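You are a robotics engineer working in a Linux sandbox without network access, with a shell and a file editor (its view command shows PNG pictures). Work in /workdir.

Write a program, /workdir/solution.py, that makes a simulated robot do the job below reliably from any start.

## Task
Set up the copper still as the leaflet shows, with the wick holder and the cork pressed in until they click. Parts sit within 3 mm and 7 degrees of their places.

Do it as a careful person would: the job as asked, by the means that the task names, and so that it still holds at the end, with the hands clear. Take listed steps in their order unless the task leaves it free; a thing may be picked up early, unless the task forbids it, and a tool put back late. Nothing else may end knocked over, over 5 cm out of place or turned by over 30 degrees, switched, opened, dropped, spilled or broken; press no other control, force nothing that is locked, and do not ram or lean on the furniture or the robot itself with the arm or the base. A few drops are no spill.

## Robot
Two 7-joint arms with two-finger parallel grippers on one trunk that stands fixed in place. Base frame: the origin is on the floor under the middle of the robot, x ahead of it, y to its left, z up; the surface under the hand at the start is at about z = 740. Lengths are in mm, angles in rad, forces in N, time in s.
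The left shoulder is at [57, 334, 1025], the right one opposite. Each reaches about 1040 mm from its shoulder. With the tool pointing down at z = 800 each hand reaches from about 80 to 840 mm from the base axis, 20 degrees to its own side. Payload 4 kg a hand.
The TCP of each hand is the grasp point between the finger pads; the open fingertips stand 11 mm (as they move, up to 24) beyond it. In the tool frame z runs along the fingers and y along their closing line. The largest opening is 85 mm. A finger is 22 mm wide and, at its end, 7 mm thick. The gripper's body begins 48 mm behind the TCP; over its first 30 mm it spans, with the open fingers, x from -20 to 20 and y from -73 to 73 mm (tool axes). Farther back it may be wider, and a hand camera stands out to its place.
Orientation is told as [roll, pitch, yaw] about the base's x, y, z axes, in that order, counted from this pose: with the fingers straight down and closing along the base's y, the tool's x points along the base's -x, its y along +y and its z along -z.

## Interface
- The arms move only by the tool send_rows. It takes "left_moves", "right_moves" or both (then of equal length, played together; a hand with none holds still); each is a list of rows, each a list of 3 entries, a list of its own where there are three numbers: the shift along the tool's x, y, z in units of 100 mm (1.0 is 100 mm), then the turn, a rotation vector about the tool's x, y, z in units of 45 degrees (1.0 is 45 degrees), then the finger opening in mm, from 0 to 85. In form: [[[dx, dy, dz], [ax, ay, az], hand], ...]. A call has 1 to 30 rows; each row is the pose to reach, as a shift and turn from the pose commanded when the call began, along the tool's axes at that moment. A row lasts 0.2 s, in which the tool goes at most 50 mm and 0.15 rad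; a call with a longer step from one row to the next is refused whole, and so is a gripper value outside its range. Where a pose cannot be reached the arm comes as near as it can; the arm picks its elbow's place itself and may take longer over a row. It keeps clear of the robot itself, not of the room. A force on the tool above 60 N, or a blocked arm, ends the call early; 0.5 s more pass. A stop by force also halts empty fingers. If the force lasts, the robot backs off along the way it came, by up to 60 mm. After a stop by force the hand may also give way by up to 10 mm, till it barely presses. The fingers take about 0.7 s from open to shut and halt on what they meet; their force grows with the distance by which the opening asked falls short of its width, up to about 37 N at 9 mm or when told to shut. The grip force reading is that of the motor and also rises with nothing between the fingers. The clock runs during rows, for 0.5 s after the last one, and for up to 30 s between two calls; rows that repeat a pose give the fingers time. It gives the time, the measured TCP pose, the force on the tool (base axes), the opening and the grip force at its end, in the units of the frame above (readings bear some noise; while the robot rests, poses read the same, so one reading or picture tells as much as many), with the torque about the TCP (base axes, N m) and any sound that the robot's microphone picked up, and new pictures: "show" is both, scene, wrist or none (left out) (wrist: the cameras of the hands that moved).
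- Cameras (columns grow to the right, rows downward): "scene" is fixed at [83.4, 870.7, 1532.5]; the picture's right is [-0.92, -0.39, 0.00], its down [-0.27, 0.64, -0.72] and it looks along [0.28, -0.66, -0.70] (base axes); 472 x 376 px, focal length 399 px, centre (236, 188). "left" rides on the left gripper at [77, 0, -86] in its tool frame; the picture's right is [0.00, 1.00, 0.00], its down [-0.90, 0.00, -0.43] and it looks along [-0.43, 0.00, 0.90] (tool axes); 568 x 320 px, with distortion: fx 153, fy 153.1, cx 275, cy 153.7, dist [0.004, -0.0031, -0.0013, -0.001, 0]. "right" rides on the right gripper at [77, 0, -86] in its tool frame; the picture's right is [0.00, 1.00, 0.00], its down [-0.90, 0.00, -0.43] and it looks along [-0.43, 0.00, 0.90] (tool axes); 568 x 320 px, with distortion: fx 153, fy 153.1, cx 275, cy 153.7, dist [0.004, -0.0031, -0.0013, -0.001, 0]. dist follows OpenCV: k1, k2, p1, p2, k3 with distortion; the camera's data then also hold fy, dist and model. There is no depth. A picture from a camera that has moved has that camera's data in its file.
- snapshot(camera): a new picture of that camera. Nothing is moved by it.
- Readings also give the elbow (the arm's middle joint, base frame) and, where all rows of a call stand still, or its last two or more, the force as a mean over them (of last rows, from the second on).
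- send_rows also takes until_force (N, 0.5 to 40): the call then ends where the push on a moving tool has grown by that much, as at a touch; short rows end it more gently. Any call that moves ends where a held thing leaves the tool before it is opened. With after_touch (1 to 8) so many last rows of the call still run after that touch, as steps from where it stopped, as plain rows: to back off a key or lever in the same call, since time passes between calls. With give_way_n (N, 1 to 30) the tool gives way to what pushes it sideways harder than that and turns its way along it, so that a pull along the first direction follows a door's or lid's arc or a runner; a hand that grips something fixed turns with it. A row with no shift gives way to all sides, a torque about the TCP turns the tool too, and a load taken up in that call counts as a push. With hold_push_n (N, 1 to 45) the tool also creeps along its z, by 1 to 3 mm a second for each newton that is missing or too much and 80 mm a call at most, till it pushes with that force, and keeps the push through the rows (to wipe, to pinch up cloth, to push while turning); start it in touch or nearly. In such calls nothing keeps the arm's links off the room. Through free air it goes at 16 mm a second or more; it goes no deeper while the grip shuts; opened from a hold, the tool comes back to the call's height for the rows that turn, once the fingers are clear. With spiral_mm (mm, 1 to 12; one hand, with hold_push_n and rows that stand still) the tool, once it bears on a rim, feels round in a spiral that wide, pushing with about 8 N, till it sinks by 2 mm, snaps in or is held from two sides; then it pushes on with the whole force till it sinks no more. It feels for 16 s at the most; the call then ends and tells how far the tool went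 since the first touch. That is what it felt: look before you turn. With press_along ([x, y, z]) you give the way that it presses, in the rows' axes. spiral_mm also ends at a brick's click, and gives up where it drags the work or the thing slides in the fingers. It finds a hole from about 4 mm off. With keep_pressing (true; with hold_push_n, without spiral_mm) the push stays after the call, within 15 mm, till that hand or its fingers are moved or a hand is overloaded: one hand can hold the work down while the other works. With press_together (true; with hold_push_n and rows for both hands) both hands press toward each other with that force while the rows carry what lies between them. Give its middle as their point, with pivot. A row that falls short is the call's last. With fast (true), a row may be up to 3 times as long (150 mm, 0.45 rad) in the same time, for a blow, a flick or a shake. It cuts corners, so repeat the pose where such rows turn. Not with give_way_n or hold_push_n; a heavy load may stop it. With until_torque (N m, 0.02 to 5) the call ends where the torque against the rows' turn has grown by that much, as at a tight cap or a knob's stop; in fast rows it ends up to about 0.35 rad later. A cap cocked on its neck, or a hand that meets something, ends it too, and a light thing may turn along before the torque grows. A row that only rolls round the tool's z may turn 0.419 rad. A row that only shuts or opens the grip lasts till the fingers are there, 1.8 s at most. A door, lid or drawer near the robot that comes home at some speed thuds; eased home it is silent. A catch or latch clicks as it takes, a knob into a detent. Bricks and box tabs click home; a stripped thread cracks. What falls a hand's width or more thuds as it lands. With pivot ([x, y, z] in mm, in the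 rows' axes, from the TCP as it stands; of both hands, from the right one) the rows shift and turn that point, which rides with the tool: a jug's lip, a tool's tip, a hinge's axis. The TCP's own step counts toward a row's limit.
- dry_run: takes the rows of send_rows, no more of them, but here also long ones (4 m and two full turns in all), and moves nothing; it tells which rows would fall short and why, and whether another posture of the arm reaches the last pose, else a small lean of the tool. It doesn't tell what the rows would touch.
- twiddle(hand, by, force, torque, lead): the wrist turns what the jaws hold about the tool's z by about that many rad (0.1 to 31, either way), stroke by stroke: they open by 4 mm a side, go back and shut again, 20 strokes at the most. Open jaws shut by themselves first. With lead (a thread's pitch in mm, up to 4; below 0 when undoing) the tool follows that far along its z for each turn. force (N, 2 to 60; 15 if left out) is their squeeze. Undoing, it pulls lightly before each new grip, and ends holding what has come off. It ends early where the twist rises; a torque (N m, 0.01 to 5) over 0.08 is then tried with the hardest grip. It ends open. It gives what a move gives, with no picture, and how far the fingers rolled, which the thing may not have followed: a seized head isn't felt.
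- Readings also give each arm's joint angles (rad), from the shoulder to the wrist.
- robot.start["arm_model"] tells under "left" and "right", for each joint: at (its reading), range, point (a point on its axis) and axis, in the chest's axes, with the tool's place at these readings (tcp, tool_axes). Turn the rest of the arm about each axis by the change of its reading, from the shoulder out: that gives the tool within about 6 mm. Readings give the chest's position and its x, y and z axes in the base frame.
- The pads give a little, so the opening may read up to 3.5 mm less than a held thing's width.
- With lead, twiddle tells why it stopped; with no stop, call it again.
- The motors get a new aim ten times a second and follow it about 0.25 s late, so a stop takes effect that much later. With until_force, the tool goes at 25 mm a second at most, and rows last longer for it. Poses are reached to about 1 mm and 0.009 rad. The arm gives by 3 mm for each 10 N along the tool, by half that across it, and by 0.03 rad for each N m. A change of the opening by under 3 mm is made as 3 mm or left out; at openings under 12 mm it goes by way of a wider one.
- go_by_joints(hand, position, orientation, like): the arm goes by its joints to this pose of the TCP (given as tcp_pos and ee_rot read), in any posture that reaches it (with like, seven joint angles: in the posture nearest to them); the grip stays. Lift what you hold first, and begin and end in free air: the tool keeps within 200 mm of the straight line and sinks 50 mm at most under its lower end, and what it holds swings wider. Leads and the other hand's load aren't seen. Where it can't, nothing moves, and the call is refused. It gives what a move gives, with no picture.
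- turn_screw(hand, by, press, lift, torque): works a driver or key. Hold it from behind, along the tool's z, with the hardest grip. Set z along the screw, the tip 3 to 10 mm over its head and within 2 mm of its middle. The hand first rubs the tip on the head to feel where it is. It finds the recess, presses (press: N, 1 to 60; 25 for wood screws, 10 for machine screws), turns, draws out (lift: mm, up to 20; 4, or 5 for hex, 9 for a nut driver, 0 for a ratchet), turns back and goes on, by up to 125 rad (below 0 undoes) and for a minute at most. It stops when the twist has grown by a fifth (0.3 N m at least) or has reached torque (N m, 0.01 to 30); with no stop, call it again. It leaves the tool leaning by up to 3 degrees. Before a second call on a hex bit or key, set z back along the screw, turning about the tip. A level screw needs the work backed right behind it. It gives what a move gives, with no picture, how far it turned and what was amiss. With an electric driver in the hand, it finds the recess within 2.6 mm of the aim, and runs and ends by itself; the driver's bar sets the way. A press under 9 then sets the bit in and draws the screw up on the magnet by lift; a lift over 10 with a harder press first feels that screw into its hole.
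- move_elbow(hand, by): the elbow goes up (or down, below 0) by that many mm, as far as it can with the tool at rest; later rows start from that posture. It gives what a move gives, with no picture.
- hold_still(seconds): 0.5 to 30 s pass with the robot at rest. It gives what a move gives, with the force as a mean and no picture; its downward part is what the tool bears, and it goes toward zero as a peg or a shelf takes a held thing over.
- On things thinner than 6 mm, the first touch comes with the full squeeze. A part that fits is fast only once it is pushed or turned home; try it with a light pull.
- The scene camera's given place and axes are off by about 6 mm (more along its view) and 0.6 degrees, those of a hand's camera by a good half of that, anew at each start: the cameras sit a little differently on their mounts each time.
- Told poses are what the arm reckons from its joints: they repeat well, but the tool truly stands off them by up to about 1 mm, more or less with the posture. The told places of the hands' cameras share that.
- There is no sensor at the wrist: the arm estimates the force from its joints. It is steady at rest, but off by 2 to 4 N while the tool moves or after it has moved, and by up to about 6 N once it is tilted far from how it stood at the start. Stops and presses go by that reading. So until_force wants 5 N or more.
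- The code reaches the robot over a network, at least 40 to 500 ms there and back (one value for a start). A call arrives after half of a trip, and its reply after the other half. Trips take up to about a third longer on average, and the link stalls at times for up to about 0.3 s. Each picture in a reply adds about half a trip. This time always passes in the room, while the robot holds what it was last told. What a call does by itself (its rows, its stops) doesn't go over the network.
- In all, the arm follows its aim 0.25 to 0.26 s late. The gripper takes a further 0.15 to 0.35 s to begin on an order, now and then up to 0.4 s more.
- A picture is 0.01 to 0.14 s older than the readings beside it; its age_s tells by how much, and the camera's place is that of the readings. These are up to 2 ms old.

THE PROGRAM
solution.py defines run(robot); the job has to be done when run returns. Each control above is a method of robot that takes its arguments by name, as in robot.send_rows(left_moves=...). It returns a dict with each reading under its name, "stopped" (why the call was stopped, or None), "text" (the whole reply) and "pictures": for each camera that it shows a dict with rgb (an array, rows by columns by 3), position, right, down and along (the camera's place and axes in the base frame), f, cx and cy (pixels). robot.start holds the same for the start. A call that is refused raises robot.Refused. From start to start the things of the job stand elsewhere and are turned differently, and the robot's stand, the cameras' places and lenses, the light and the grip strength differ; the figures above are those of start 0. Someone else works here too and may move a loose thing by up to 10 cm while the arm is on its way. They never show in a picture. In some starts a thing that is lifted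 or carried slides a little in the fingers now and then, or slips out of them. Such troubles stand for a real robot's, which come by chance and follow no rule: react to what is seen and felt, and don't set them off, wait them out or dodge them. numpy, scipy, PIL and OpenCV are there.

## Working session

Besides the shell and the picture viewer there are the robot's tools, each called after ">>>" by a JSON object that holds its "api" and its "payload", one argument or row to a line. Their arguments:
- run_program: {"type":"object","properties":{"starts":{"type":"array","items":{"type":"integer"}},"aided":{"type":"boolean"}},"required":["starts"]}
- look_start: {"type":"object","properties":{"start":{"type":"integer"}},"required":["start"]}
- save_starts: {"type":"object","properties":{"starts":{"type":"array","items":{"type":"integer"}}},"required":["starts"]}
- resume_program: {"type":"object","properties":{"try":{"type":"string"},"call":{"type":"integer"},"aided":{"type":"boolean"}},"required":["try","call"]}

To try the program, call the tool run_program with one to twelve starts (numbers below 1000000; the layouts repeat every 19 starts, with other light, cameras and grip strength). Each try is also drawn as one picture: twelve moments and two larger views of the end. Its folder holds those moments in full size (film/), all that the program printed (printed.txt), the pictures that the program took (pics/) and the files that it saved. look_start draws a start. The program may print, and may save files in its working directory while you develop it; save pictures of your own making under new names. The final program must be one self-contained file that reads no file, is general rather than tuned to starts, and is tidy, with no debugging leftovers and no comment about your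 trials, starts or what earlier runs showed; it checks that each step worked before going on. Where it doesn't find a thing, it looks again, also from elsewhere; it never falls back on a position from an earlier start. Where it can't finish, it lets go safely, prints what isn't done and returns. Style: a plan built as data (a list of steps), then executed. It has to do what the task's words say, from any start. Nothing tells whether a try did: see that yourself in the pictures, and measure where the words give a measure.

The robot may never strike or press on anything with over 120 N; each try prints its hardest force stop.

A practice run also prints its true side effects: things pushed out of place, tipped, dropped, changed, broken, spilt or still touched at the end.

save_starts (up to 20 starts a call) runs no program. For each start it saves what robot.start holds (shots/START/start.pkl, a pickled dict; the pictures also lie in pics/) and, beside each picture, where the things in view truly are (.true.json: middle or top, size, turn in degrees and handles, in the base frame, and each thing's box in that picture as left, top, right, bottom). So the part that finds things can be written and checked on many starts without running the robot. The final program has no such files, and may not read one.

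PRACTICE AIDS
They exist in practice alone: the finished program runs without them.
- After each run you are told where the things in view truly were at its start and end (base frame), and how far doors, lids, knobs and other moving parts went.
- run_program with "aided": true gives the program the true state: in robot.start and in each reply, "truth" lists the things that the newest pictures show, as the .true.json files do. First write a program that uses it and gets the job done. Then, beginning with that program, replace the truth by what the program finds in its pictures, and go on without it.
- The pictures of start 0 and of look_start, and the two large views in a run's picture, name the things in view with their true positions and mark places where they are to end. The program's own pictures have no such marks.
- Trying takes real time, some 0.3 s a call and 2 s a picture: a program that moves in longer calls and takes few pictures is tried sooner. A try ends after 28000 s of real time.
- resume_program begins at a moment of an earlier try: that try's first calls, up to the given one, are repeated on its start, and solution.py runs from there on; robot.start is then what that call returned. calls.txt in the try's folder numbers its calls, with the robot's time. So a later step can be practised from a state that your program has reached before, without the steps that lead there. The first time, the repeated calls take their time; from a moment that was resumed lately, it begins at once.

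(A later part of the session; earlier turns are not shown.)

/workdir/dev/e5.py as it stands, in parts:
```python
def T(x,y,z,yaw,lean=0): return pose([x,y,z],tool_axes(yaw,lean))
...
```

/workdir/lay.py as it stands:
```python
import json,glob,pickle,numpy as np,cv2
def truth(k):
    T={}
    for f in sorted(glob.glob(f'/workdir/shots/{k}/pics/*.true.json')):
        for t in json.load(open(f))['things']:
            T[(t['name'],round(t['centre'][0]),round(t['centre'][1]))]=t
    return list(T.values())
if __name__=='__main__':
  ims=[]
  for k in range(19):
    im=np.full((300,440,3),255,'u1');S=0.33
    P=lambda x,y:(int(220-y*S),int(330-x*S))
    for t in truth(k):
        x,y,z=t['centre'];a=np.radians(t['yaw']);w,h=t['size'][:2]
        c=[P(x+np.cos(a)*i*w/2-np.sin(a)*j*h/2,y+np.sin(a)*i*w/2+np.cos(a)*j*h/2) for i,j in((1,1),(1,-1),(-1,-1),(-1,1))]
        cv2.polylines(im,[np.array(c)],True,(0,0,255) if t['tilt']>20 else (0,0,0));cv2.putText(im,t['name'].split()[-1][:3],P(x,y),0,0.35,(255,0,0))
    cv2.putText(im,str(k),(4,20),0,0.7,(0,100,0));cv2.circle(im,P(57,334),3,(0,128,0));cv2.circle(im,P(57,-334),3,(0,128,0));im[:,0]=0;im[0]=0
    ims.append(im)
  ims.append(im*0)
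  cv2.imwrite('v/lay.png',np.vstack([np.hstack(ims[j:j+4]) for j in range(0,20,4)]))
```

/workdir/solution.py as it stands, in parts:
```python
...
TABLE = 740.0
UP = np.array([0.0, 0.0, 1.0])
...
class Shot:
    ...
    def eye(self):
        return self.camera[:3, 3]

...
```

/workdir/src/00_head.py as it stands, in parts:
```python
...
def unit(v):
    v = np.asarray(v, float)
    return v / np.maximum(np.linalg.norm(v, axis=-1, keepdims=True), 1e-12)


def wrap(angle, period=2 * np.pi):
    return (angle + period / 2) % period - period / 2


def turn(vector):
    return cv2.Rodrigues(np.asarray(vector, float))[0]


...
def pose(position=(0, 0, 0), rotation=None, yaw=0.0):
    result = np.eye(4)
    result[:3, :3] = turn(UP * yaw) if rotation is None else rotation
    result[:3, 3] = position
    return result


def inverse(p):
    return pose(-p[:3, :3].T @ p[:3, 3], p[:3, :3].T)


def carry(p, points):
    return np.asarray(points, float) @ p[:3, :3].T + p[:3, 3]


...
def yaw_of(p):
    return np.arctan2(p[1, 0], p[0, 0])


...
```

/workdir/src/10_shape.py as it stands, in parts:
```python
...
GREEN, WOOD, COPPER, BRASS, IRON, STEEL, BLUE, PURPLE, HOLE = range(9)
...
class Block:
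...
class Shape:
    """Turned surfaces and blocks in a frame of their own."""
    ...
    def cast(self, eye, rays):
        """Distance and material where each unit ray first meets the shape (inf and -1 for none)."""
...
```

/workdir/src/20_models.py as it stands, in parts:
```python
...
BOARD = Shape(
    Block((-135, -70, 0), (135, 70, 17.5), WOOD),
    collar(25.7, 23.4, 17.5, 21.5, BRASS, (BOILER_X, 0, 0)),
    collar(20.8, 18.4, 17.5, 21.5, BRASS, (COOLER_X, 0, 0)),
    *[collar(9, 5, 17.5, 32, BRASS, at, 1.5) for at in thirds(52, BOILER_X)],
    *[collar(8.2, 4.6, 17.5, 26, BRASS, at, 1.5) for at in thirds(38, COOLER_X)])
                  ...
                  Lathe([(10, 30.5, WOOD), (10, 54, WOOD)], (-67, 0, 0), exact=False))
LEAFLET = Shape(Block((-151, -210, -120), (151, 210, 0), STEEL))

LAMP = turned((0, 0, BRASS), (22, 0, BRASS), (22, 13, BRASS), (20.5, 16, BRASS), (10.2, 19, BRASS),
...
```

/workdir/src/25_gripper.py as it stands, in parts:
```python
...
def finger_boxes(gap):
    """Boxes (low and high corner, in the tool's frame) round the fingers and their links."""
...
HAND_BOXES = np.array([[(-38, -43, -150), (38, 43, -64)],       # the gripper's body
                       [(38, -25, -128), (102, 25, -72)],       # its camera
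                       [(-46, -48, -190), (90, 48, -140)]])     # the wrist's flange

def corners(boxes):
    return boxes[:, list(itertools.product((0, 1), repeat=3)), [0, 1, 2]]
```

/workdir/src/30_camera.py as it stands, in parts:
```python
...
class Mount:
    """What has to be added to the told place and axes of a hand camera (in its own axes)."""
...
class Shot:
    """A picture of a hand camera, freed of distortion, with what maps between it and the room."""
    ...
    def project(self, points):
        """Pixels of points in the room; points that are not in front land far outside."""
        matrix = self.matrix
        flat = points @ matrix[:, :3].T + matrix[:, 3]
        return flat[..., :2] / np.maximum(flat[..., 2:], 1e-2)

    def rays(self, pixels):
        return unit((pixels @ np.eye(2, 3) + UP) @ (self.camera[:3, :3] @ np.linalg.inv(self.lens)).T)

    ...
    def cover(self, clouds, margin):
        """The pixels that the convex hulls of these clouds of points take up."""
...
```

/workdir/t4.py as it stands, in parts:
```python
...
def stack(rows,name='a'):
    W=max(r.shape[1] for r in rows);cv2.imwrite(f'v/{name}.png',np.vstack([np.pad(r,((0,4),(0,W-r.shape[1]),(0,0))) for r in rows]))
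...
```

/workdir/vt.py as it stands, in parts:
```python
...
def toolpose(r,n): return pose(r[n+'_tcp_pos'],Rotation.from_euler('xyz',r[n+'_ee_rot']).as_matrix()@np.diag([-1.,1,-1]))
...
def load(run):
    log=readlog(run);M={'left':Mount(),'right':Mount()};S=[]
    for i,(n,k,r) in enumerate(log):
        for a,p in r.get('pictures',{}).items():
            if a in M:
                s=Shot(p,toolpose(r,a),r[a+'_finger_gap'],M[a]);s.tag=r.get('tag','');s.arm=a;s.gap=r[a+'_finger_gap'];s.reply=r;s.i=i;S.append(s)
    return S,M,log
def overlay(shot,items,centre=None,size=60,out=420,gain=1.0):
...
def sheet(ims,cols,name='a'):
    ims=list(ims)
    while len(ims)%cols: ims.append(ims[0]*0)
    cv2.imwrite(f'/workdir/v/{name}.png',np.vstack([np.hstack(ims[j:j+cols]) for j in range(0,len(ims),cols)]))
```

View /workdir/v/a.png

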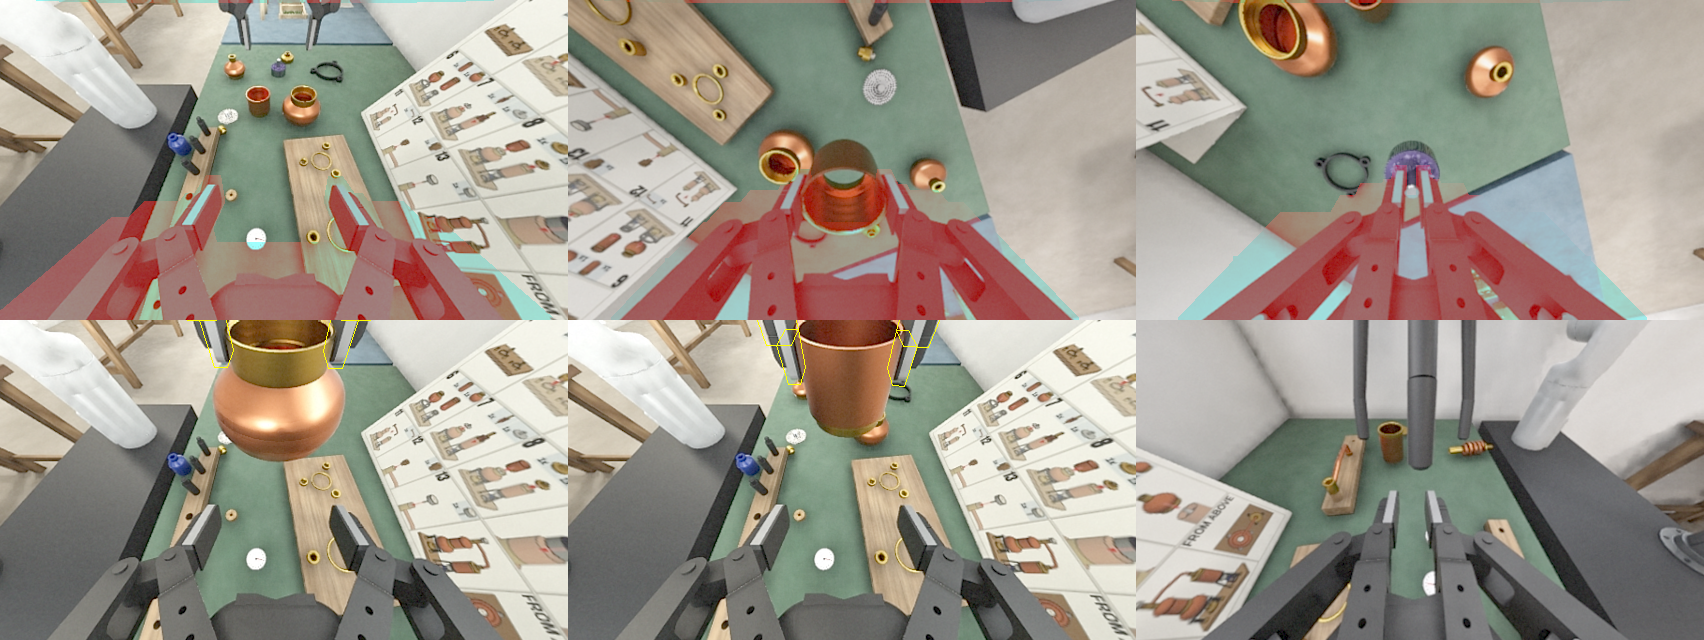

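```bash
cd /workdir; python3 - <<'E'
from vt import *
ims=[]
for k,a in ((10,'left'),(13,'left'),(8,'left'),(18,'left'),(4,'right'),(16,'left'),(7,'left'),(6,'left')):
    st=pickle.load(open(f'shots/{k}/start.pkl','rb'));T=toolpose(st,a)
    s=Shot(st['pictures']['scene'],T,85,Mount());c=s.project(carry(T,[25,0,-85]));k_=420/(300*s.lens[0,0]/np.linalg.norm(s.eye-T[:3,3]));A=np.array([[k_,0,210-k_*c[0]],[0,k_,210-k_*c[1]]])
    im=cv2.warpAffine(s.rgb[...,::-1],A,(420,420),flags=cv2.INTER_CUBIC);im=(255*(im/255.)**.55).astype('u1')
    for b in corners(np.vstack([finger_boxes(85),HAND_BOXES])):
        cv2.polylines(im,[cv2.convexHull((s.project(carry(T,b))@A[:,:2].T+A[:,2]).astype('i4'))],True,(0,255,255))
    ims.append(im)
sheet(ims,4)
E
```

```text
(no output)
```

View /workdir/v/a.png

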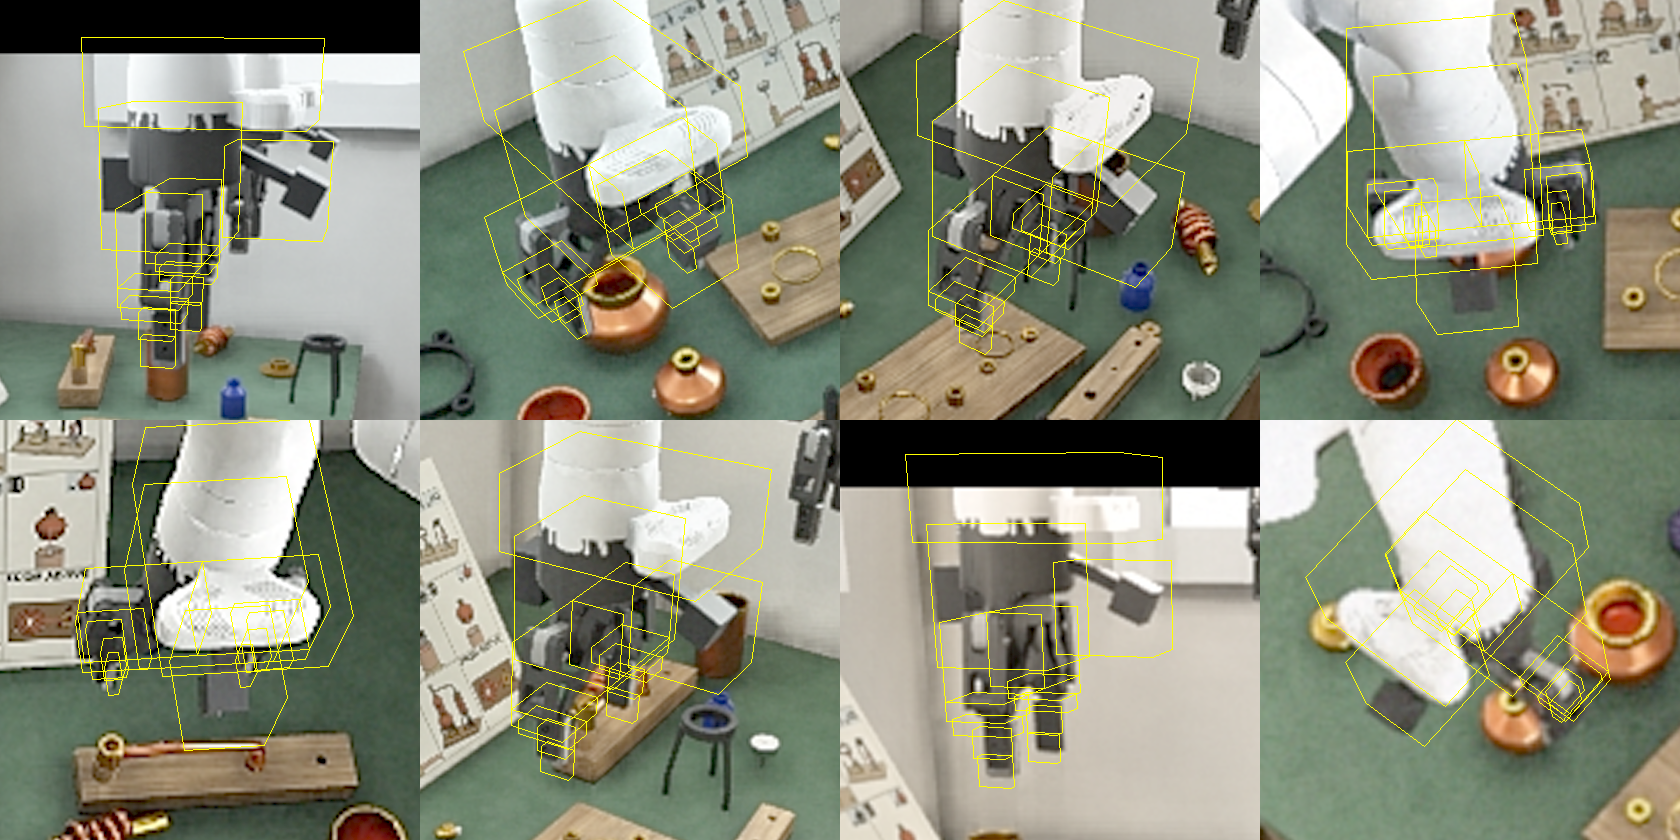

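```bash
cd /workdir; python3 - <<'E'
s=open('src/25_gripper.py').read()
s=s.replace("""                       [(38, -25, -128), (102, 25, -72)],       # its camera
""","""                       [(-54, -20, -128), (-38, 20, -78)],      # its plug
                       [(38, -22, -128), (102, 22, -76)],       # its camera
""")
open('src/25_gripper.py','w').write(s)
E
cat > tr.py <<'E'
# truth -> (name, shape, pose)
from vt import *
from lay import truth
NM={'still board':'board','spirit lamp':'lamp','iron leg':'leg','trivet ring':'trivet','copper boiler':'boiler','sieve plate':'sieve','copper column':'column','lavender basket':'basket','onion dome':'dome','blue flask':'flask','small funnel':'funnel','cooler tripod':'tripod','cooler can':'can','cooling coil':'coil'}
def tposes(k):
    out=[]
    for t in truth(k%19):
        n=NM[t['name']];sh=globals()[n.upper()];P=pose([*t['centre'][:2],754 if n=='leg' else 740],yaw=np.radians(t['yaw']))
        if n=='trivet': P=P@pose([0,-9,0])
        if n=='tripod': P=P@pose([0,-6.6,0])
        if n=='coil':
            R=turn(UP*np.radians(t['yaw']-90))@turn([0,np.pi/2,0]);P=pose(np.array(t['centre'])-R[:,2]*63,R)
        out.append((n,sh,P))
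    return out
def render(s,items):
    mat=np.full(s.size[::-1],-1);dep=np.full(s.size[::-1],np.inf);who=mat.copy()
    for i,(n,sh,P) in enumerate(items):
        m=s.cover([carry(P,sh.points)],1);v,u=np.nonzero(m)
        if not len(u): continue
        d,mm=sh.cast(carry(inverse(P),s.eye),s.rays(np.c_[u,v])@P[:3,:3]);k=d<dep[v,u]
        mat[v[k],u[k]]=mm[k];dep[v[k],u[k]]=d[k];who[v[k],u[k]]=i
    return mat,dep,who
E
cat > t6.py <<'E'
from tr import *
def feat(s):
    f=np.log(s.rgb.astype('f4')+6);r,g,b=np.moveaxis(f,-1,0)
    gr=(g-r>0.12)&(g-b>0.08)&~s.blind;ref=np.median(f[gr],0);f=f-ref
    return np.stack([f.mean(2),f[...,0]-f[...,1],f[...,2]-f[...,1]],-1),ref,gr
D={}
import colorsys
for k in range(19):
    st=pickle.load(open(f'shots/{k}/start.pkl','rb'));it=tposes(k)
    for a in('left','right'):
        s=Shot(st['pictures'][a],toolpose(st,a),85,Mount())
        fit(BOARD,it[0][2],[s],np.zeros(6)+1e-6,mount=s.mount)
        mat,dep,who=render(s,it);F,ref,gr=feat(s)
        if a=='left':print(k,(np.exp(ref)-6).round(),end=';')
        v,u=np.mgrid[:320,:568];steep=s.rays(np.stack([u,v],-1))[...,2]<-0.8
        for m in range(9):
            e=cv2.erode((mat==m).astype('u1'),np.ones((2,2),'u1'))>0
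            if m==0:
                ry=s.rays(np.stack([u,v],-1));p=s.eye+ry*((740-s.eye[2])/ry[...,2:]);e=(mat<0)&(cv2.dilate(gr.astype('u1'),np.ones((3,3),'u1'))>0)&(abs(p[...,0]-520)<200)&(abs(p[...,1])<450)
            D.setdefault(m,[]).append(F[e&steep&~s.blind][::40 if m==0 else 5 if m==1 else 1])
ims=np.full((500,1500,3),255,'u1');col=[(0,160,0),(80,140,190),(0,60,230),(0,210,230),(0,0,0),(170,170,170),(255,0,0),(200,0,160),(120,120,0)]
print()
P=[]
for m in D:
    X=np.vstack(D[m]);print(m,len(X),np.percentile(X,[10,50,90],axis=0).T.round(2).tolist());P+=[(x,m) for x in X[np.random.permutation(len(X))[:1500]]]
for i in np.random.permutation(len(P)):
    x,m=P[i]
    for o,(p,q) in enumerate(((1,2),(1,0),(2,0))): cv2.circle(ims,(int(o*500+(150 if p==1 else 250)+x[p]*140),int(250-x[q]*140)),1,col[m],-1)
cv2.imwrite('v/a.png',ims)
E
python3 t6.py
```

```text
0 [54. 76. 59.];1 [60. 84. 60.];2 [ 90. 128. 109.];3 [64. 87. 64.];4 [ 85. 114.  86.];5 [ 80. 111.  91.];6 [61. 82. 58.];7 [58. 81. 58.];8 [57. 82. 62.];9 [ 76. 105.  76.];10 [104. 140. 113.];11 [57. 78. 60.];12 [ 79. 106.  83.];13 [59. 88. 68.];14 [51. 78. 62.];15 [65. 94. 79.];16 [ 79. 110.  83.];17 [60. 82. 63.];18 [57. 86. 66.];
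0 17662 [[-0.4, -0.01, 0.22], [-0.04, -0.0, 0.05], [-0.04, -0.0, 0.03]]
1 18963 [[0.28, 0.51, 0.67], [0.47, 0.54, 0.58], [-0.14, -0.08, -0.04]]
2 38776 [[-1.37, -0.58, 0.56], [0.49, 0.93, 1.89], [-0.74, -0.36, -0.06]]
3 10893 [[-0.87, 0.28, 0.72], [0.4, 0.55, 0.75], [-1.21, -0.66, -0.3]]
4 12317 [[-1.29, -0.6, -0.16], [0.07, 0.28, 0.52], [-0.06, 0.15, 0.25]]
5 10169 [[0.34, 0.68, 0.98], [0.27, 0.31, 0.34], [0.17, 0.21, 0.24]]
6 3431 [[-0.96, -0.47, -0.08], [-0.26, -0.06, 0.09], [0.73, 1.18, 1.41]]
7 2407 [[-0.21, 0.05, 0.29], [0.35, 0.46, 0.51], [0.61, 0.77, 0.9]]
8 1919 [[-1.93, -0.8, -0.03], [-0.05, 0.48, 0.98], [-1.76, -0.0, 0.87]]
```

View /workdir/v/a.png

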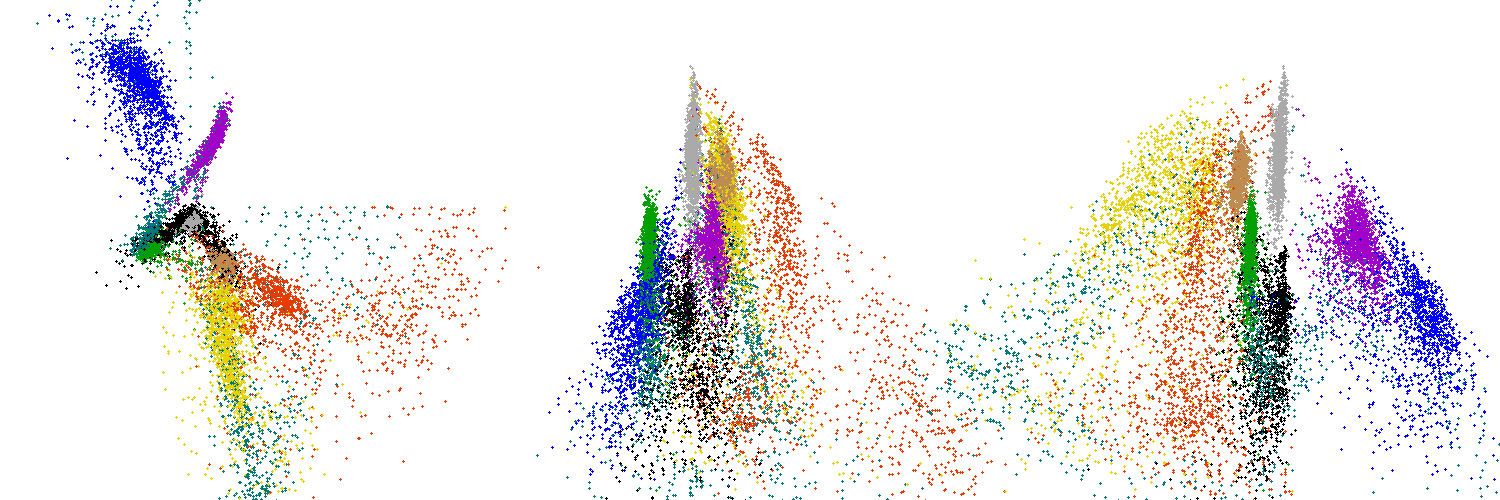

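```bash
cd /workdir; cat > src/40_find.py <<'E'


# ---------------------------------------------------------------- finding things by their colours

# Per material: mean and spread of brightness, redness and blueness (logarithmic, against the table's green).
TINTS = [(GREEN, (-0.15, 0.00, 0.00), (0.55, 0.06, 0.06)),
         (WOOD, (0.42, 0.54, -0.08), (0.30, 0.06, 0.06)),
         (COPPER, (0.15, 0.93, -0.35), (0.55, 0.15, 0.13)),
         (COPPER, (-0.75, 1.60, -0.25), (0.50, 0.45, 0.25)),
         (BRASS, (0.25, 0.54, -0.65), (0.55, 0.12, 0.28)),
         (IRON, (-0.75, 0.27, 0.18), (0.40, 0.09, 0.08)),
         (STEEL, (0.62, 0.31, 0.19), (0.35, 0.06, 0.06)),
         (BLUE, (-0.40, -0.06, 1.10), (0.50, 0.16, 0.32)),
         (PURPLE, (0.05, 0.45, 0.73), (0.35, 0.08, 0.17)),
         (HOLE, (-1.50, 0.45, -0.25), (0.45, 0.50, 0.60))]


def materials_in(shot):
    """For each pixel, how much it looks like each material (0 to 255)."""
    logs = np.log(shot.rgb.astype(np.float32) + 6)
    red, green, blue = np.moveaxis(logs, -1, 0)
    table = (green - red > 0.12) & (green - blue > 0.08) & ~shot.blind
    logs -= np.median(logs[table if table.sum() > 200 else ~shot.blind], axis=0)
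    tint = logs @ np.array([[1 / 3, 1, 0], [1 / 3, -1, -1], [1 / 3, 0, 1]], np.float32)
    likeness = np.zeros((*green.shape, HOLE + 1), np.float32)
    for material, mean, spread in TINTS:
        away = (tint - np.float32(mean)) / np.float32(spread)
        likeness[..., material] += (1 + np.einsum("ijk,ijk->ij", away, away) / 4) ** -3
    return (255 * likeness / (likeness.sum(2, keepdims=True) + 0.01)).astype(np.uint8)


def top_view(shape, rest):
    """Points on what shows of a resting shape from above and on the table round it,
    with their materials and the areas that they stand for."""
    cloud = carry(rest, shape.points)
    low, high = cloud.min(0)[:2], cloud.max(0)[:2]
    step = max(1.0, (high - low).max() / 150)
    rim = int(np.ceil(max(6.0, shape.reach / 12) / step))
    ticks = [np.arange(a - step * (rim + 1), b + step * (rim + 2), step) for a, b in zip(low, high)]
    grid = np.stack(np.meshgrid(*ticks, [0.0], indexing="ij"), -1).reshape(-1, 3)
    eye = np.array([*(low + high) / 2, 2e4])
    rays = unit(grid - eye)
    distance, material = shape.cast(carry(inverse(rest), eye), rays @ rest[:3, :3])
    solid = (material >= 0).reshape(len(ticks[0]), -1).astype(np.uint8)
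    gaps = cv2.distanceTransform(1 - solid, cv2.DIST_L2, 3).ravel()
    grid[material >= 0] = (eye + rays * np.where(material >= 0, distance, 0)[:, None])[material >= 0]
    material[(gaps > rim / 3) & (gaps <= rim)] = GREEN
    chosen, areas = [], []
    for m in np.unique(material[material >= 0]):
        every = np.flatnonzero(material == m)
        some = np.random.default_rng(0).permutation(every)[:90]
        chosen += list(some)
        areas += [step ** 2 * len(every) / len(some) * (0.5 if m == GREEN else 1)] * len(some)
    return grid[chosen], material[chosen], np.array(areas)


class Evidence:
    """Which material the pictures show at each cell of a stretch of the table, level by level.
    Steep and near views count most; what known things cover in a picture doesn't count."""

    def __init__(self, shots, low, high, cell, height, known=()):
        self.low, self.cell, self.rise = np.array(low, float), cell, 2.4 * cell
        self.counts = np.ceil((np.subtract(high, low)) / cell).astype(int)
        views = []
        for shot in shots:
            pixels = np.stack(np.meshgrid(*map(np.arange, shot.size)), -1)
            weight = np.maximum(-shot.rays(pixels)[..., 2], 0) ** 8 * (300 / (shot.eye[2] - TABLE)) ** 2
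            weight[shot.blind | shot.cover(known, 1)] = 0
            views.append((shot, materials_in(shot), weight.astype(np.float32)))
        self.levels = np.stack([self._level(views, TABLE + self.rise * k) for k in range(int(height / self.rise) + 2)])

    def _level(self, views, z):
        total = np.zeros((*self.counts, HOLE + 1), np.float32)
        weights = np.full(self.counts, 1e-4, np.float32)
        for shot, materials, weight in views:
            span = 1.7 * (shot.eye[2] - z) * np.array([[-1], [1]])
            first, last = np.clip((shot.eye[:2] + span - self.low) / self.cell, 0, self.counts).astype(int)
            if (last > first).all():
                x, y = self.low + first * self.cell
                warp = shot.matrix @ [[0, self.cell, x], [self.cell, 0, y], [0, 0, z], [0, 0, 1]]
                seen, heft = [cv2.warpPerspective(image, warp, tuple(map(int, (last - first)[::-1])),
                                                  flags=cv2.WARP_INVERSE_MAP | cv2.INTER_LINEAR)
                              for image in (materials, weight)]
                window = tuple(map(slice, first, last))
                total[window] += seen * heft[..., None]
                weights[window] += heft
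        shares = np.moveaxis(total / weights[..., None], -1, 0) * (100 / 255)
        shares[1:] -= 0.5 * shares[GREEN]
        return shares.astype(np.int8)

    def green(self):
        """The places on the table's level that belong to its largest green patch."""
        mask = cv2.morphologyEx((self.levels[0, GREEN] > 50).astype(np.uint8), cv2.MORPH_OPEN, np.ones((3, 3)))
        _, labels, stats, _ = cv2.connectedComponentsWithStats(mask)
        if len(stats) < 2:
            return np.zeros((0, 2))
        return self.low + self.cell * np.argwhere(labels == 1 + stats[1:, cv2.CC_STAT_AREA].argmax())

    def matches(self, shape, rest, period, count):
        """The best few places of a shape that rests so, as (score up to 1, pose).
        period: the turn about the vertical after which it looks the same (0 for any)."""
        points, materials, areas = top_view(shape, rest)
        levels = np.clip(np.round(points[:, 2] / self.rise).astype(int), 0, len(self.levels) - 1)
        main = materials == 1 + np.bincount(materials, areas)[1:HOLE].argmax()
        crowd = [np.sort(np.linalg.norm(points[main] - p, axis=1))[:20].sum() for p in points[main]]
        anchor = np.flatnonzero(main)[np.argmin(crowd)]
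        stride = 1 + int(shape.reach / 28 / self.cell)
        seeds = cv2.dilate((self.levels[levels[anchor], materials[anchor]] > 35).astype(np.uint8), np.ones((3, 3)))
        cells = np.argwhere(seeds[::stride, ::stride]) * stride
        steps = np.array([self.counts[1], 1])
        planes = (levels * (HOLE + 1) + materials) * self.counts.prod()
        turns = max(1, int(period * shape.reach / (1.6 * self.cell * stride)))
        found = []
        for yaw in np.arange(turns) * period / turns:
            offsets = (points - points[anchor]) @ turn(UP * yaw).T
            picks = (cells @ steps)[:, None] + planes + np.round(offsets[:, :2] / self.cell).astype(int) @ steps
            scores = self.levels.take(picks, mode="clip") @ np.float32(areas / areas.sum() / 100)
            origins = self.low + cells * self.cell - (turn(UP * yaw) @ points[anchor])[:2]
            found.append(np.c_[scores, origins, np.full(len(cells), yaw)][np.argsort(-scores)[:400]])
        found, best = np.vstack(found), []
        while len(found) and len(best) < count:
            score, x, y, yaw = found[found[:, 0].argmax()]
            best.append((score, pose((x, y, TABLE), yaw=yaw) @ rest))
            found = found[(np.hypot(*(found[:, 1:3] - (x, y)).T) > max(12, shape.reach / 3))
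                          | (abs(wrap(found[:, 3] - yaw, period or 1)) > 0.7)]
        return best
E
cat > t7.py <<'E'
from tr import *
LEAFLET_REST=pose((0,0,140.5),turn([0,-1.04,0]))
ims=[]
for k in range(4):
    S,M,log=load(f'008_start{k}');t=time.time()
    E=Evidence(S,(0,-1000),(1400,1100),7,280);t1=time.time()
    G=E.green();rect=cv2.minAreaRect(G.astype('f4'))
    m=E.matches(LEAFLET,LEAFLET_REST,2*np.pi,3);t2=time.time()
    P,q=fit(LEAFLET,m[0][1],S,(20,20,0,0,0,0.1),spreads=(5,4,3,2,1))
    print(k,[np.round(r,1).tolist() for r in rect],[(round(s,2),p[:2,3].round().tolist(),round(np.degrees(yaw_of(p)))) for s,p in m],P[:3,3],np.degrees(yaw_of(P)).round(1),q.round(2),t1-t,t2-t1,time.time()-t2)
    im=np.dstack([E.levels[0,m_] for m_ in(STEEL,GREEN,WOOD)]).clip(0).astype('u1')*2
    cv2.polylines(im,[((cv2.boxPoints(rect)-E.low)/7)[:,::-1].astype('i4')],True,(255,255,255))
    ims+=[cv2.resize(im[::-1,::-1],(400,400)),overlay(S[3],[(LEAFLET,P)],None,250,400)]
sheet(ims,4)
E
python3 t7.py
```

```text
0 [[549.5, 123.5], [1197.0, 679.0], 90.0] [(np.float64(0.63), [444.0, -509.0], 83), (np.float64(0.59), [538.0, -491.0], 102), (np.float64(0.56), [452.0, -515.0], 126)] [ 444.34 -508.68  880.5 ] 82.7 0.01 0.48969507217407227 0.3372917175292969 0.0382692813873291
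1 [[588.0, 18.5], [1183.0, 672.0], 90.0] [(np.float64(0.57), [434.0, -523.0], 92), (np.float64(0.46), [522.0, -501.0], 126), (np.float64(0.44), [332.0, -523.0], 83)] [ 433.99 -522.53  880.5 ] 92.4 0.01 0.4739823341369629 0.3164193630218506 0.03603363037109375
2 [[633.5, 15.0], [1190.0, 665.0], 90.0] [(np.float64(0.59), [402.0, -537.0], 83), (np.float64(0.52), [485.0, -577.0], 73), (np.float64(0.47), [514.0, -556.0], 117)] [ 402.27 -537.35  880.5 ] 82.7 0.0 0.4369792938232422 0.32623934745788574 0.0369875431060791
3 [[633.5, 64.0], [1190.0, 665.0], 90.0] [(np.float64(0.61), [388.0, -523.0], 83), (np.float64(0.56), [478.0, -523.0], 107), (np.float64(0.52), [331.0, -464.0], 39)] [ 388.3  -523.27  880.5 ] 82.7 0.0 0.4817373752593994 0.3411738872528076 0.035302162170410156
```

View /workdir/v/a.png

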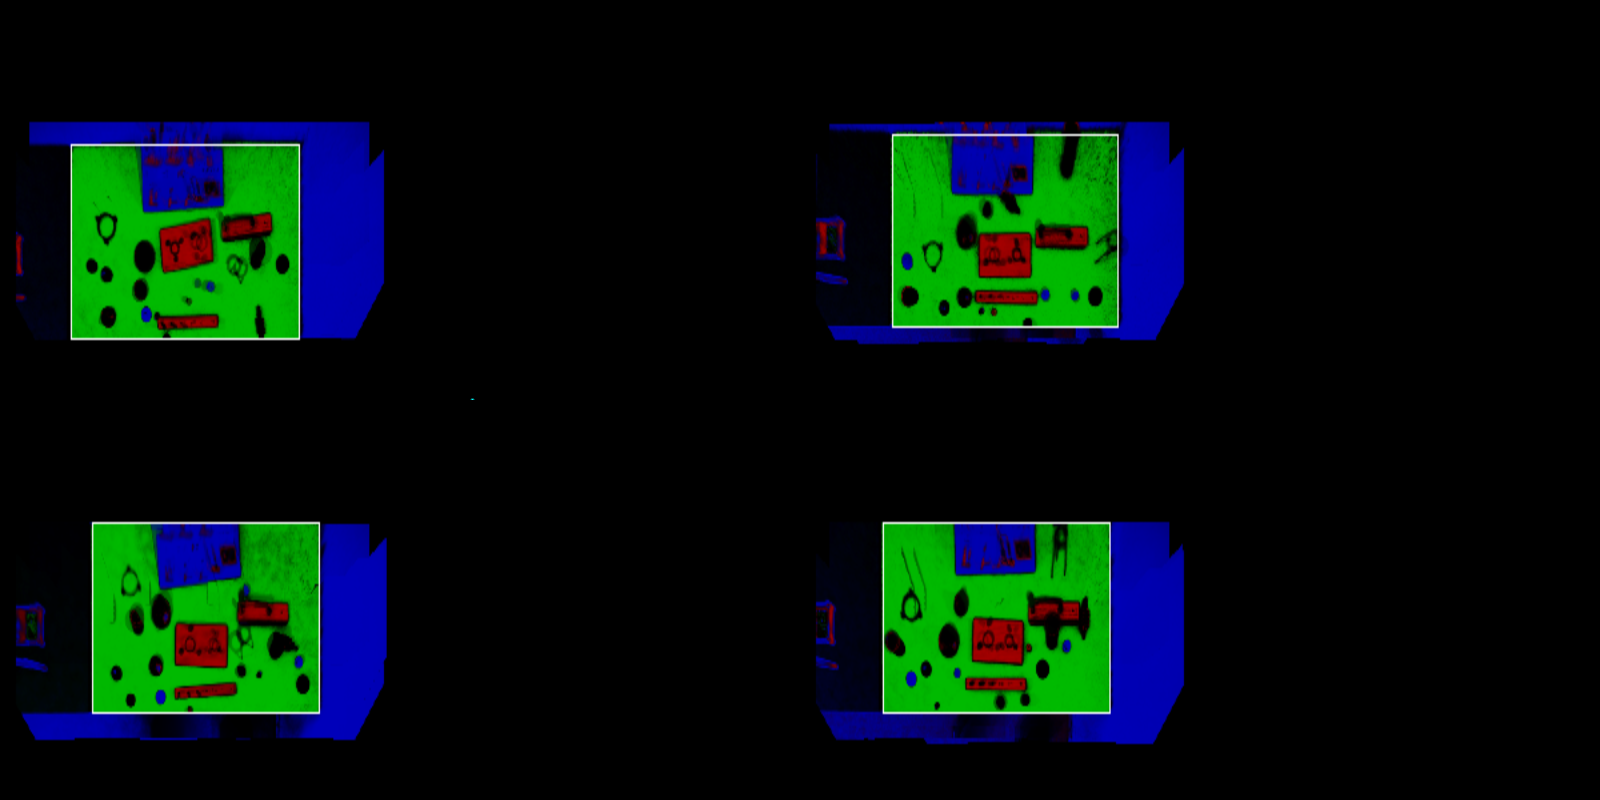

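```bash
cd /workdir; python3 - <<'E'
s=open('src/40_find.py').read()
s=s.replace("span = 1.7 *","span = 2.4 *")
s=s.replace('''    def green(self):
        """The places on the table's level that belong to its largest green patch."""
        mask = cv2.morphologyEx((self.levels[0, GREEN] > 50).astype(np.uint8), cv2.MORPH_OPEN, np.ones((3, 3)))
        _, labels, stats, _ = cv2.connectedComponentsWithStats(mask)
        if len(stats) < 2:
            return np.zeros((0, 2))
        return self.low + self.cell * np.argwhere(labels == 1 + stats[1:, cv2.CC_STAT_AREA].argmax())
''','''    def table(self):
        """The corners of the rectangle round the largest green patch, or None."""
        mask = cv2.morphologyEx((self.levels[0, GREEN] > 50).astype(np.uint8), cv2.MORPH_OPEN, np.ones((3, 3)))
        _, labels, stats, _ = cv2.connectedComponentsWithStats(mask)
        if len(stats) < 2:
            return None
        cells = np.argwhere(labels == 1 + stats[1:, cv2.CC_STAT_AREA].argmax())
        return self.low + self.cell * cv2.boxPoints(cv2.minAreaRect(cells.astype(np.float32)))

    def inside(self, points):
        """The cells within the convex hull of these points of the room."""
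        cells = np.round((points[:, :2] - self.low) / self.cell).astype(np.int32)
        return cv2.fillConvexPoly(np.zeros(self.counts, np.uint8), cv2.convexHull(cells[:, ::-1].copy()), 1) > 0

    def rule_out(self, cells):
        """Nothing more is to be found in these cells."""
        self.levels[:, GREEN, cells] = 70
        self.levels[:, GREEN + 1:, cells] = -50
''')
open('src/40_find.py','w').write(s)
s=open('src/20_models.py').read()
s=s.replace('''LEAFLET = Shape(Block((-151, -210, -120), (151, 210, 0), STEEL))
''','''LEAFLET = Shape(Block((0, -210, -120), (302, 210, 0), STEEL))
LEAFLET_FOOT = Shape(Block((0, -210, -1), (110, 210, 0), STEEL))
LEAFLET_REST = pose((0, 0, 10), turn([0, -1.04, 0]))
''')
open('src/20_models.py','w').write(s)
E
cat > t7.py <<'E'
from tr import *
ims=[]
for k in range(19):
    if k<4: S,M,log=load(f'008_start{k}')
    else:
        st=pickle.load(open(f'shots/{k}/start.pkl','rb'));S=[Shot(st['pictures'][a],toolpose(st,a),85,Mount()) for a in('left','right')]
    E=Evidence(S,(0,-1000),(1400,1100),6,110);T=E.table();E.rule_out(~E.inside(T))
    m=E.matches(LEAFLET_FOOT,LEAFLET_REST,2*np.pi,2)
    P,q=fit(LEAFLET,m[0][1],S,(20,20,0,0,0,0.1),spreads=(5,4,3,2,1))
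    print(k,T.min(0).round(),T.max(0).round(),round(cv2.minAreaRect(T.astype('f4'))[2]),[(round(float(s),2),p[:2,3].round().tolist(),round(np.degrees(yaw_of(p)))) for s,p in m],P[:2,3].round(),np.degrees(yaw_of(P)).round(1),q.round(2))
    ims+=[overlay(S[3 if k<4 else 0],[(LEAFLET,P)],carry(P,[100,0,0]),250,250)]
sheet(ims,7)
E
python3 t7.py
```

```text
0 [ 210. -478.] [894. 722.] 90 [(0.77, [893.0, 514.0], -177), (0.76, [894.0, -268.0], 177)] [923. 498.] 173.1 0.19
1 [ 252. -574.] [924. 614.] 90 [(0.71, [566.0, -576.0], 91), (0.7, [918.0, 404.0], 177)] [ 564. -578.] 90.6 0.01
2 [ 300. -580.] [984. 614.] 90 [(0.73, [977.0, 406.0], -177), (0.71, [626.0, -588.0], 91)] [961. 388.] -178.7 0.17
3 [ 306. -526.] [990. 662.] 90 [(0.74, [990.0, 452.0], 177), (0.74, [990.0, -304.0], 177)] [983. 436.] 177.0 0.12
4 [ 288. -526.] [930. 662.] 90 [(0.72, [566.0, -528.0], 91), (0.66, [650.0, -528.0], 91)] [ 566. -528.] 91.3 0.0
5 [ 300. -628.] [972. 560.] 90 [(0.69, [518.0, -636.0], 91), (0.66, [845.0, -2.0], -177)] [ 518. -636.] 91.3 0.0
6 [ 300. -574.] [978. 602.] 90 [(0.72, [614.0, -576.0], 91), (0.68, [698.0, -576.0], 91)] [ 614. -576.] 91.3 0.0
7 [ 252. -580.] [948. 626.] 90 [(0.71, [727.0, 85.0], 167), (0.66, [506.0, -588.0], 91)] [735.  82.] 165.4 0.21
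8 [ 402. -532.] [1026.  668.] 90 [(0.75, [626.0, -528.0], 91), (0.7, [710.0, -528.0], 91)] [ 626. -528.] 91.3 0.02
9 [ 300. -574.] [948. 620.] 90 [(0.75, [590.0, -576.0], 91), (0.71, [506.0, -576.0], 91)] [ 590. -576.] 91.3 0.02
10 [ 402. -670.] [984. 518.] 90 [(0.62, [614.0, -672.0], 91), (0.53, [539.0, -661.0], 86)] [ 614. -672.] 91.3 0.0
11 [ 282. -478.] [942. 710.] 0 [(0.74, [602.0, -480.0], 91), (0.73, [686.0, -480.0], 91)] [ 601. -480.] 91.1 0.01
12 [ 264. -574.] [942. 620.] 90 [(0.7, [689.0, -38.0], -177), (0.57, [506.0, -588.0], 91)] [686. -46.] -179.6 0.52
13 [ 402. -466.] [1008.  716.] 90 [(0.6, [614.0, -468.0], 91), (0.52, [539.0, -469.0], 86)] [ 614. -468.] 91.3 0.01
14 [ 252. -628.] [924. 572.] 90 [(0.59, [929.0, -398.0], -177), (0.59, [727.0, -23.0], 167)] [ 929. -398.] -177.5 0.0
15 [ 354. -622.] [954. 566.] 90 [(0.66, [566.0, -624.0], 91), (0.58, [491.0, -625.0], 86)] [ 566. -624.] 91.3 0.0
16 [ 326. -544.] [1022.  676.] 88 [(0.66, [542.0, -540.0], 91), (0.66, [638.0, -540.0], 91)] [ 542. -540.] 91.3 0.02
17 [ 246. -628.] [924. 572.] 90 [(0.72, [518.0, -636.0], 91), (0.67, [602.0, -636.0], 91)] [ 517. -635.] 91.1 0.02
18 [ 252. -610.] [924. 566.] 90 [(0.71, [614.0, -612.0], 91), (0.66, [771.0, -25.0], -167)] [ 618. -611.] 91.4 0.01
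```

View /workdir/v/a.png

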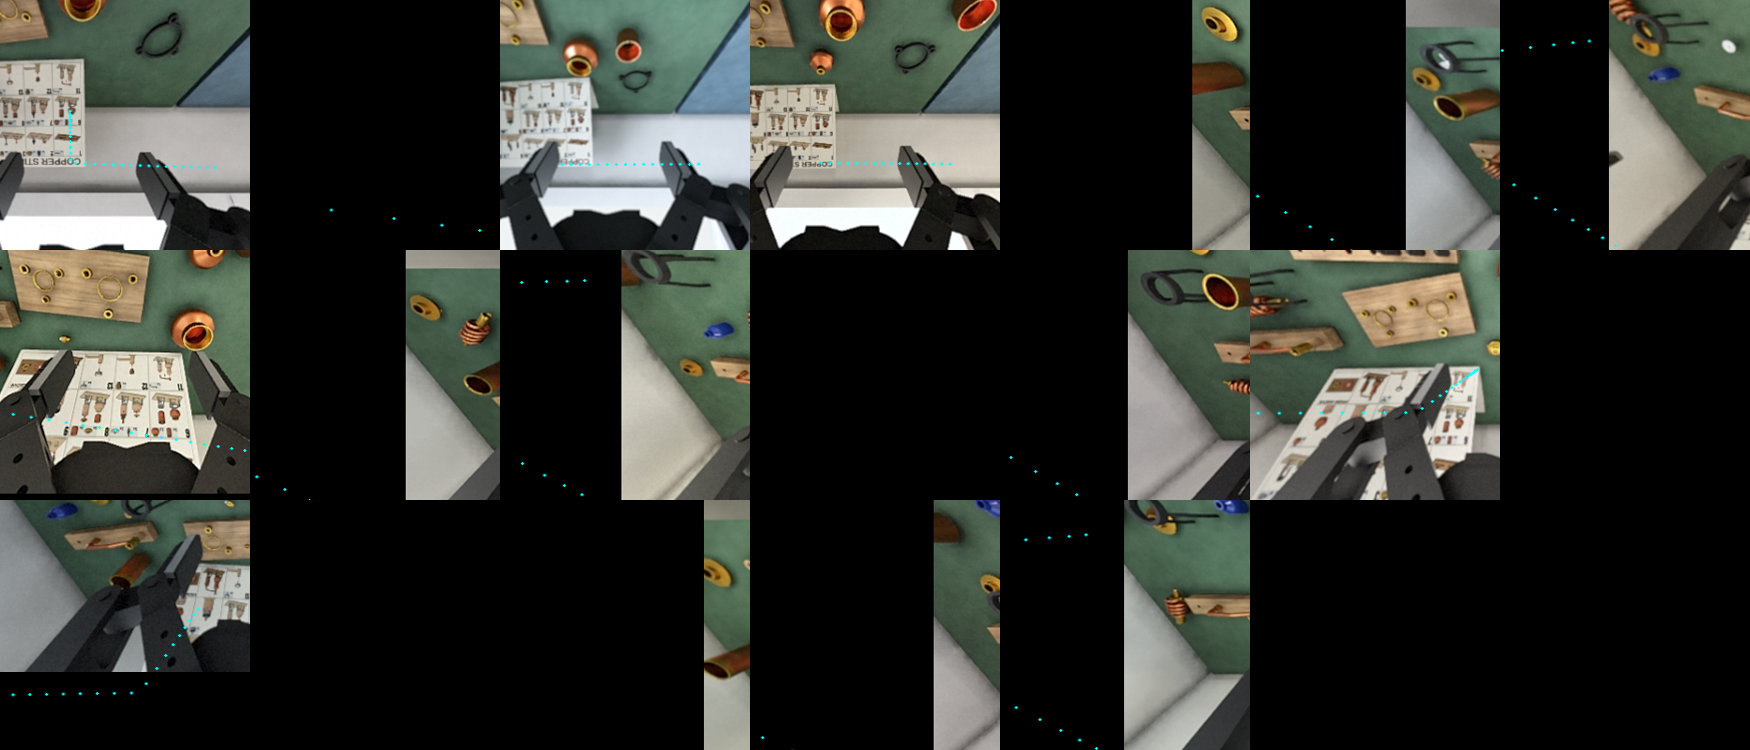

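```bash
cd /workdir; sed -i 's/m=E.matches(LEAFLET_FOOT,LEAFLET_REST,2\*np.pi,2)/m=E.matches(LEAFLET_FOOT,pose(yaw=-0.7)@LEAFLET_REST,1.4,2)/' t7.py; python3 t7.py | cut -d']' -f3-
```

```text
 90 [(0.62, [656.0, 137.0], 3), (0.62, [836.0, 161.0], 3)] [658. 132.] 1.5 0.71
 90 [(0.63, [711.0, 91.0], -3), (0.62, [774.0, 11.0], 29)] [714.  86.] -1.4 0.56
 90 [(0.65, [757.0, 42.0], 8), (0.64, [826.0, -17.0], 35)] [751.  41.] 4.1 0.51
 90 [(0.62, [776.0, 65.0], 3), (0.58, [846.0, -13.0], 29)] [781.  69.] 1.5 0.77
 90 [(0.58, [743.0, 47.0], 19), (0.48, [771.0, -20.0], 24)] [745.  48.] 15.0 0.45
 90 [(0.61, [771.0, -5.0], -3), (0.57, [764.0, -79.0], 3)] [759.  -7.] -0.9 0.88
 90 [(0.5, [747.0, -41.0], -3), (0.42, [752.0, -115.0], 3)] [753. -46.] -4.8 0.65
 90 [(0.54, [680.0, 5.0], 3), (0.51, [710.0, 115.0], -19)] [683.  27.] -1.6 0.76
 90 [(0.33, [848.0, 17.0], 3), (0.29, [860.0, -55.0], 3)] [859.  23.] 4.3 0.95
 90 [(0.54, [747.0, 115.0], -3), (0.49, [742.0, 189.0], -8)] [754. 106.] 2.6 0.69
 90 [(0.23, [855.0, -89.0], -3), (0.2, [875.0, -373.0], 19)] [850. -90.] -4.1 0.84
 0 [(0.51, [721.0, 42.0], 8), (0.48, [802.0, 67.0], 35)] [722.  48.] 3.9 0.83
 90 [(0.5, [675.0, -41.0], -3), (0.4, [692.0, -115.0], 3)] [682. -44.] 1.1 0.68
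 90 [(0.19, [899.0, -133.0], 19), (0.18, [713.0, -87.0], -40)] [ 899. -123.] 18.2 0.36
 90 [(0.5, [761.0, 213.0], -40), (0.49, [694.0, 3.0], -24)] [755. 208.] -41.0 0.32
 90 [(0.25, [812.0, 17.0], 3), (0.24, [819.0, 91.0], -3)] [809.  19.] -3.3 0.66
 88 [(0.53, [771.0, -17.0], -3), (0.4, [839.0, -49.0], 19)] [789. -10.] -4.2 0.82
 90 [(0.59, [750.0, -64.0], 13), (0.49, [769.0, -138.0], 8)] [756. -74.] 10.8 0.4
 90 [(0.63, [697.0, -42.0], 8), (0.57, [709.0, -114.0], 8)] [690. -47.] 8.6 0.85
```

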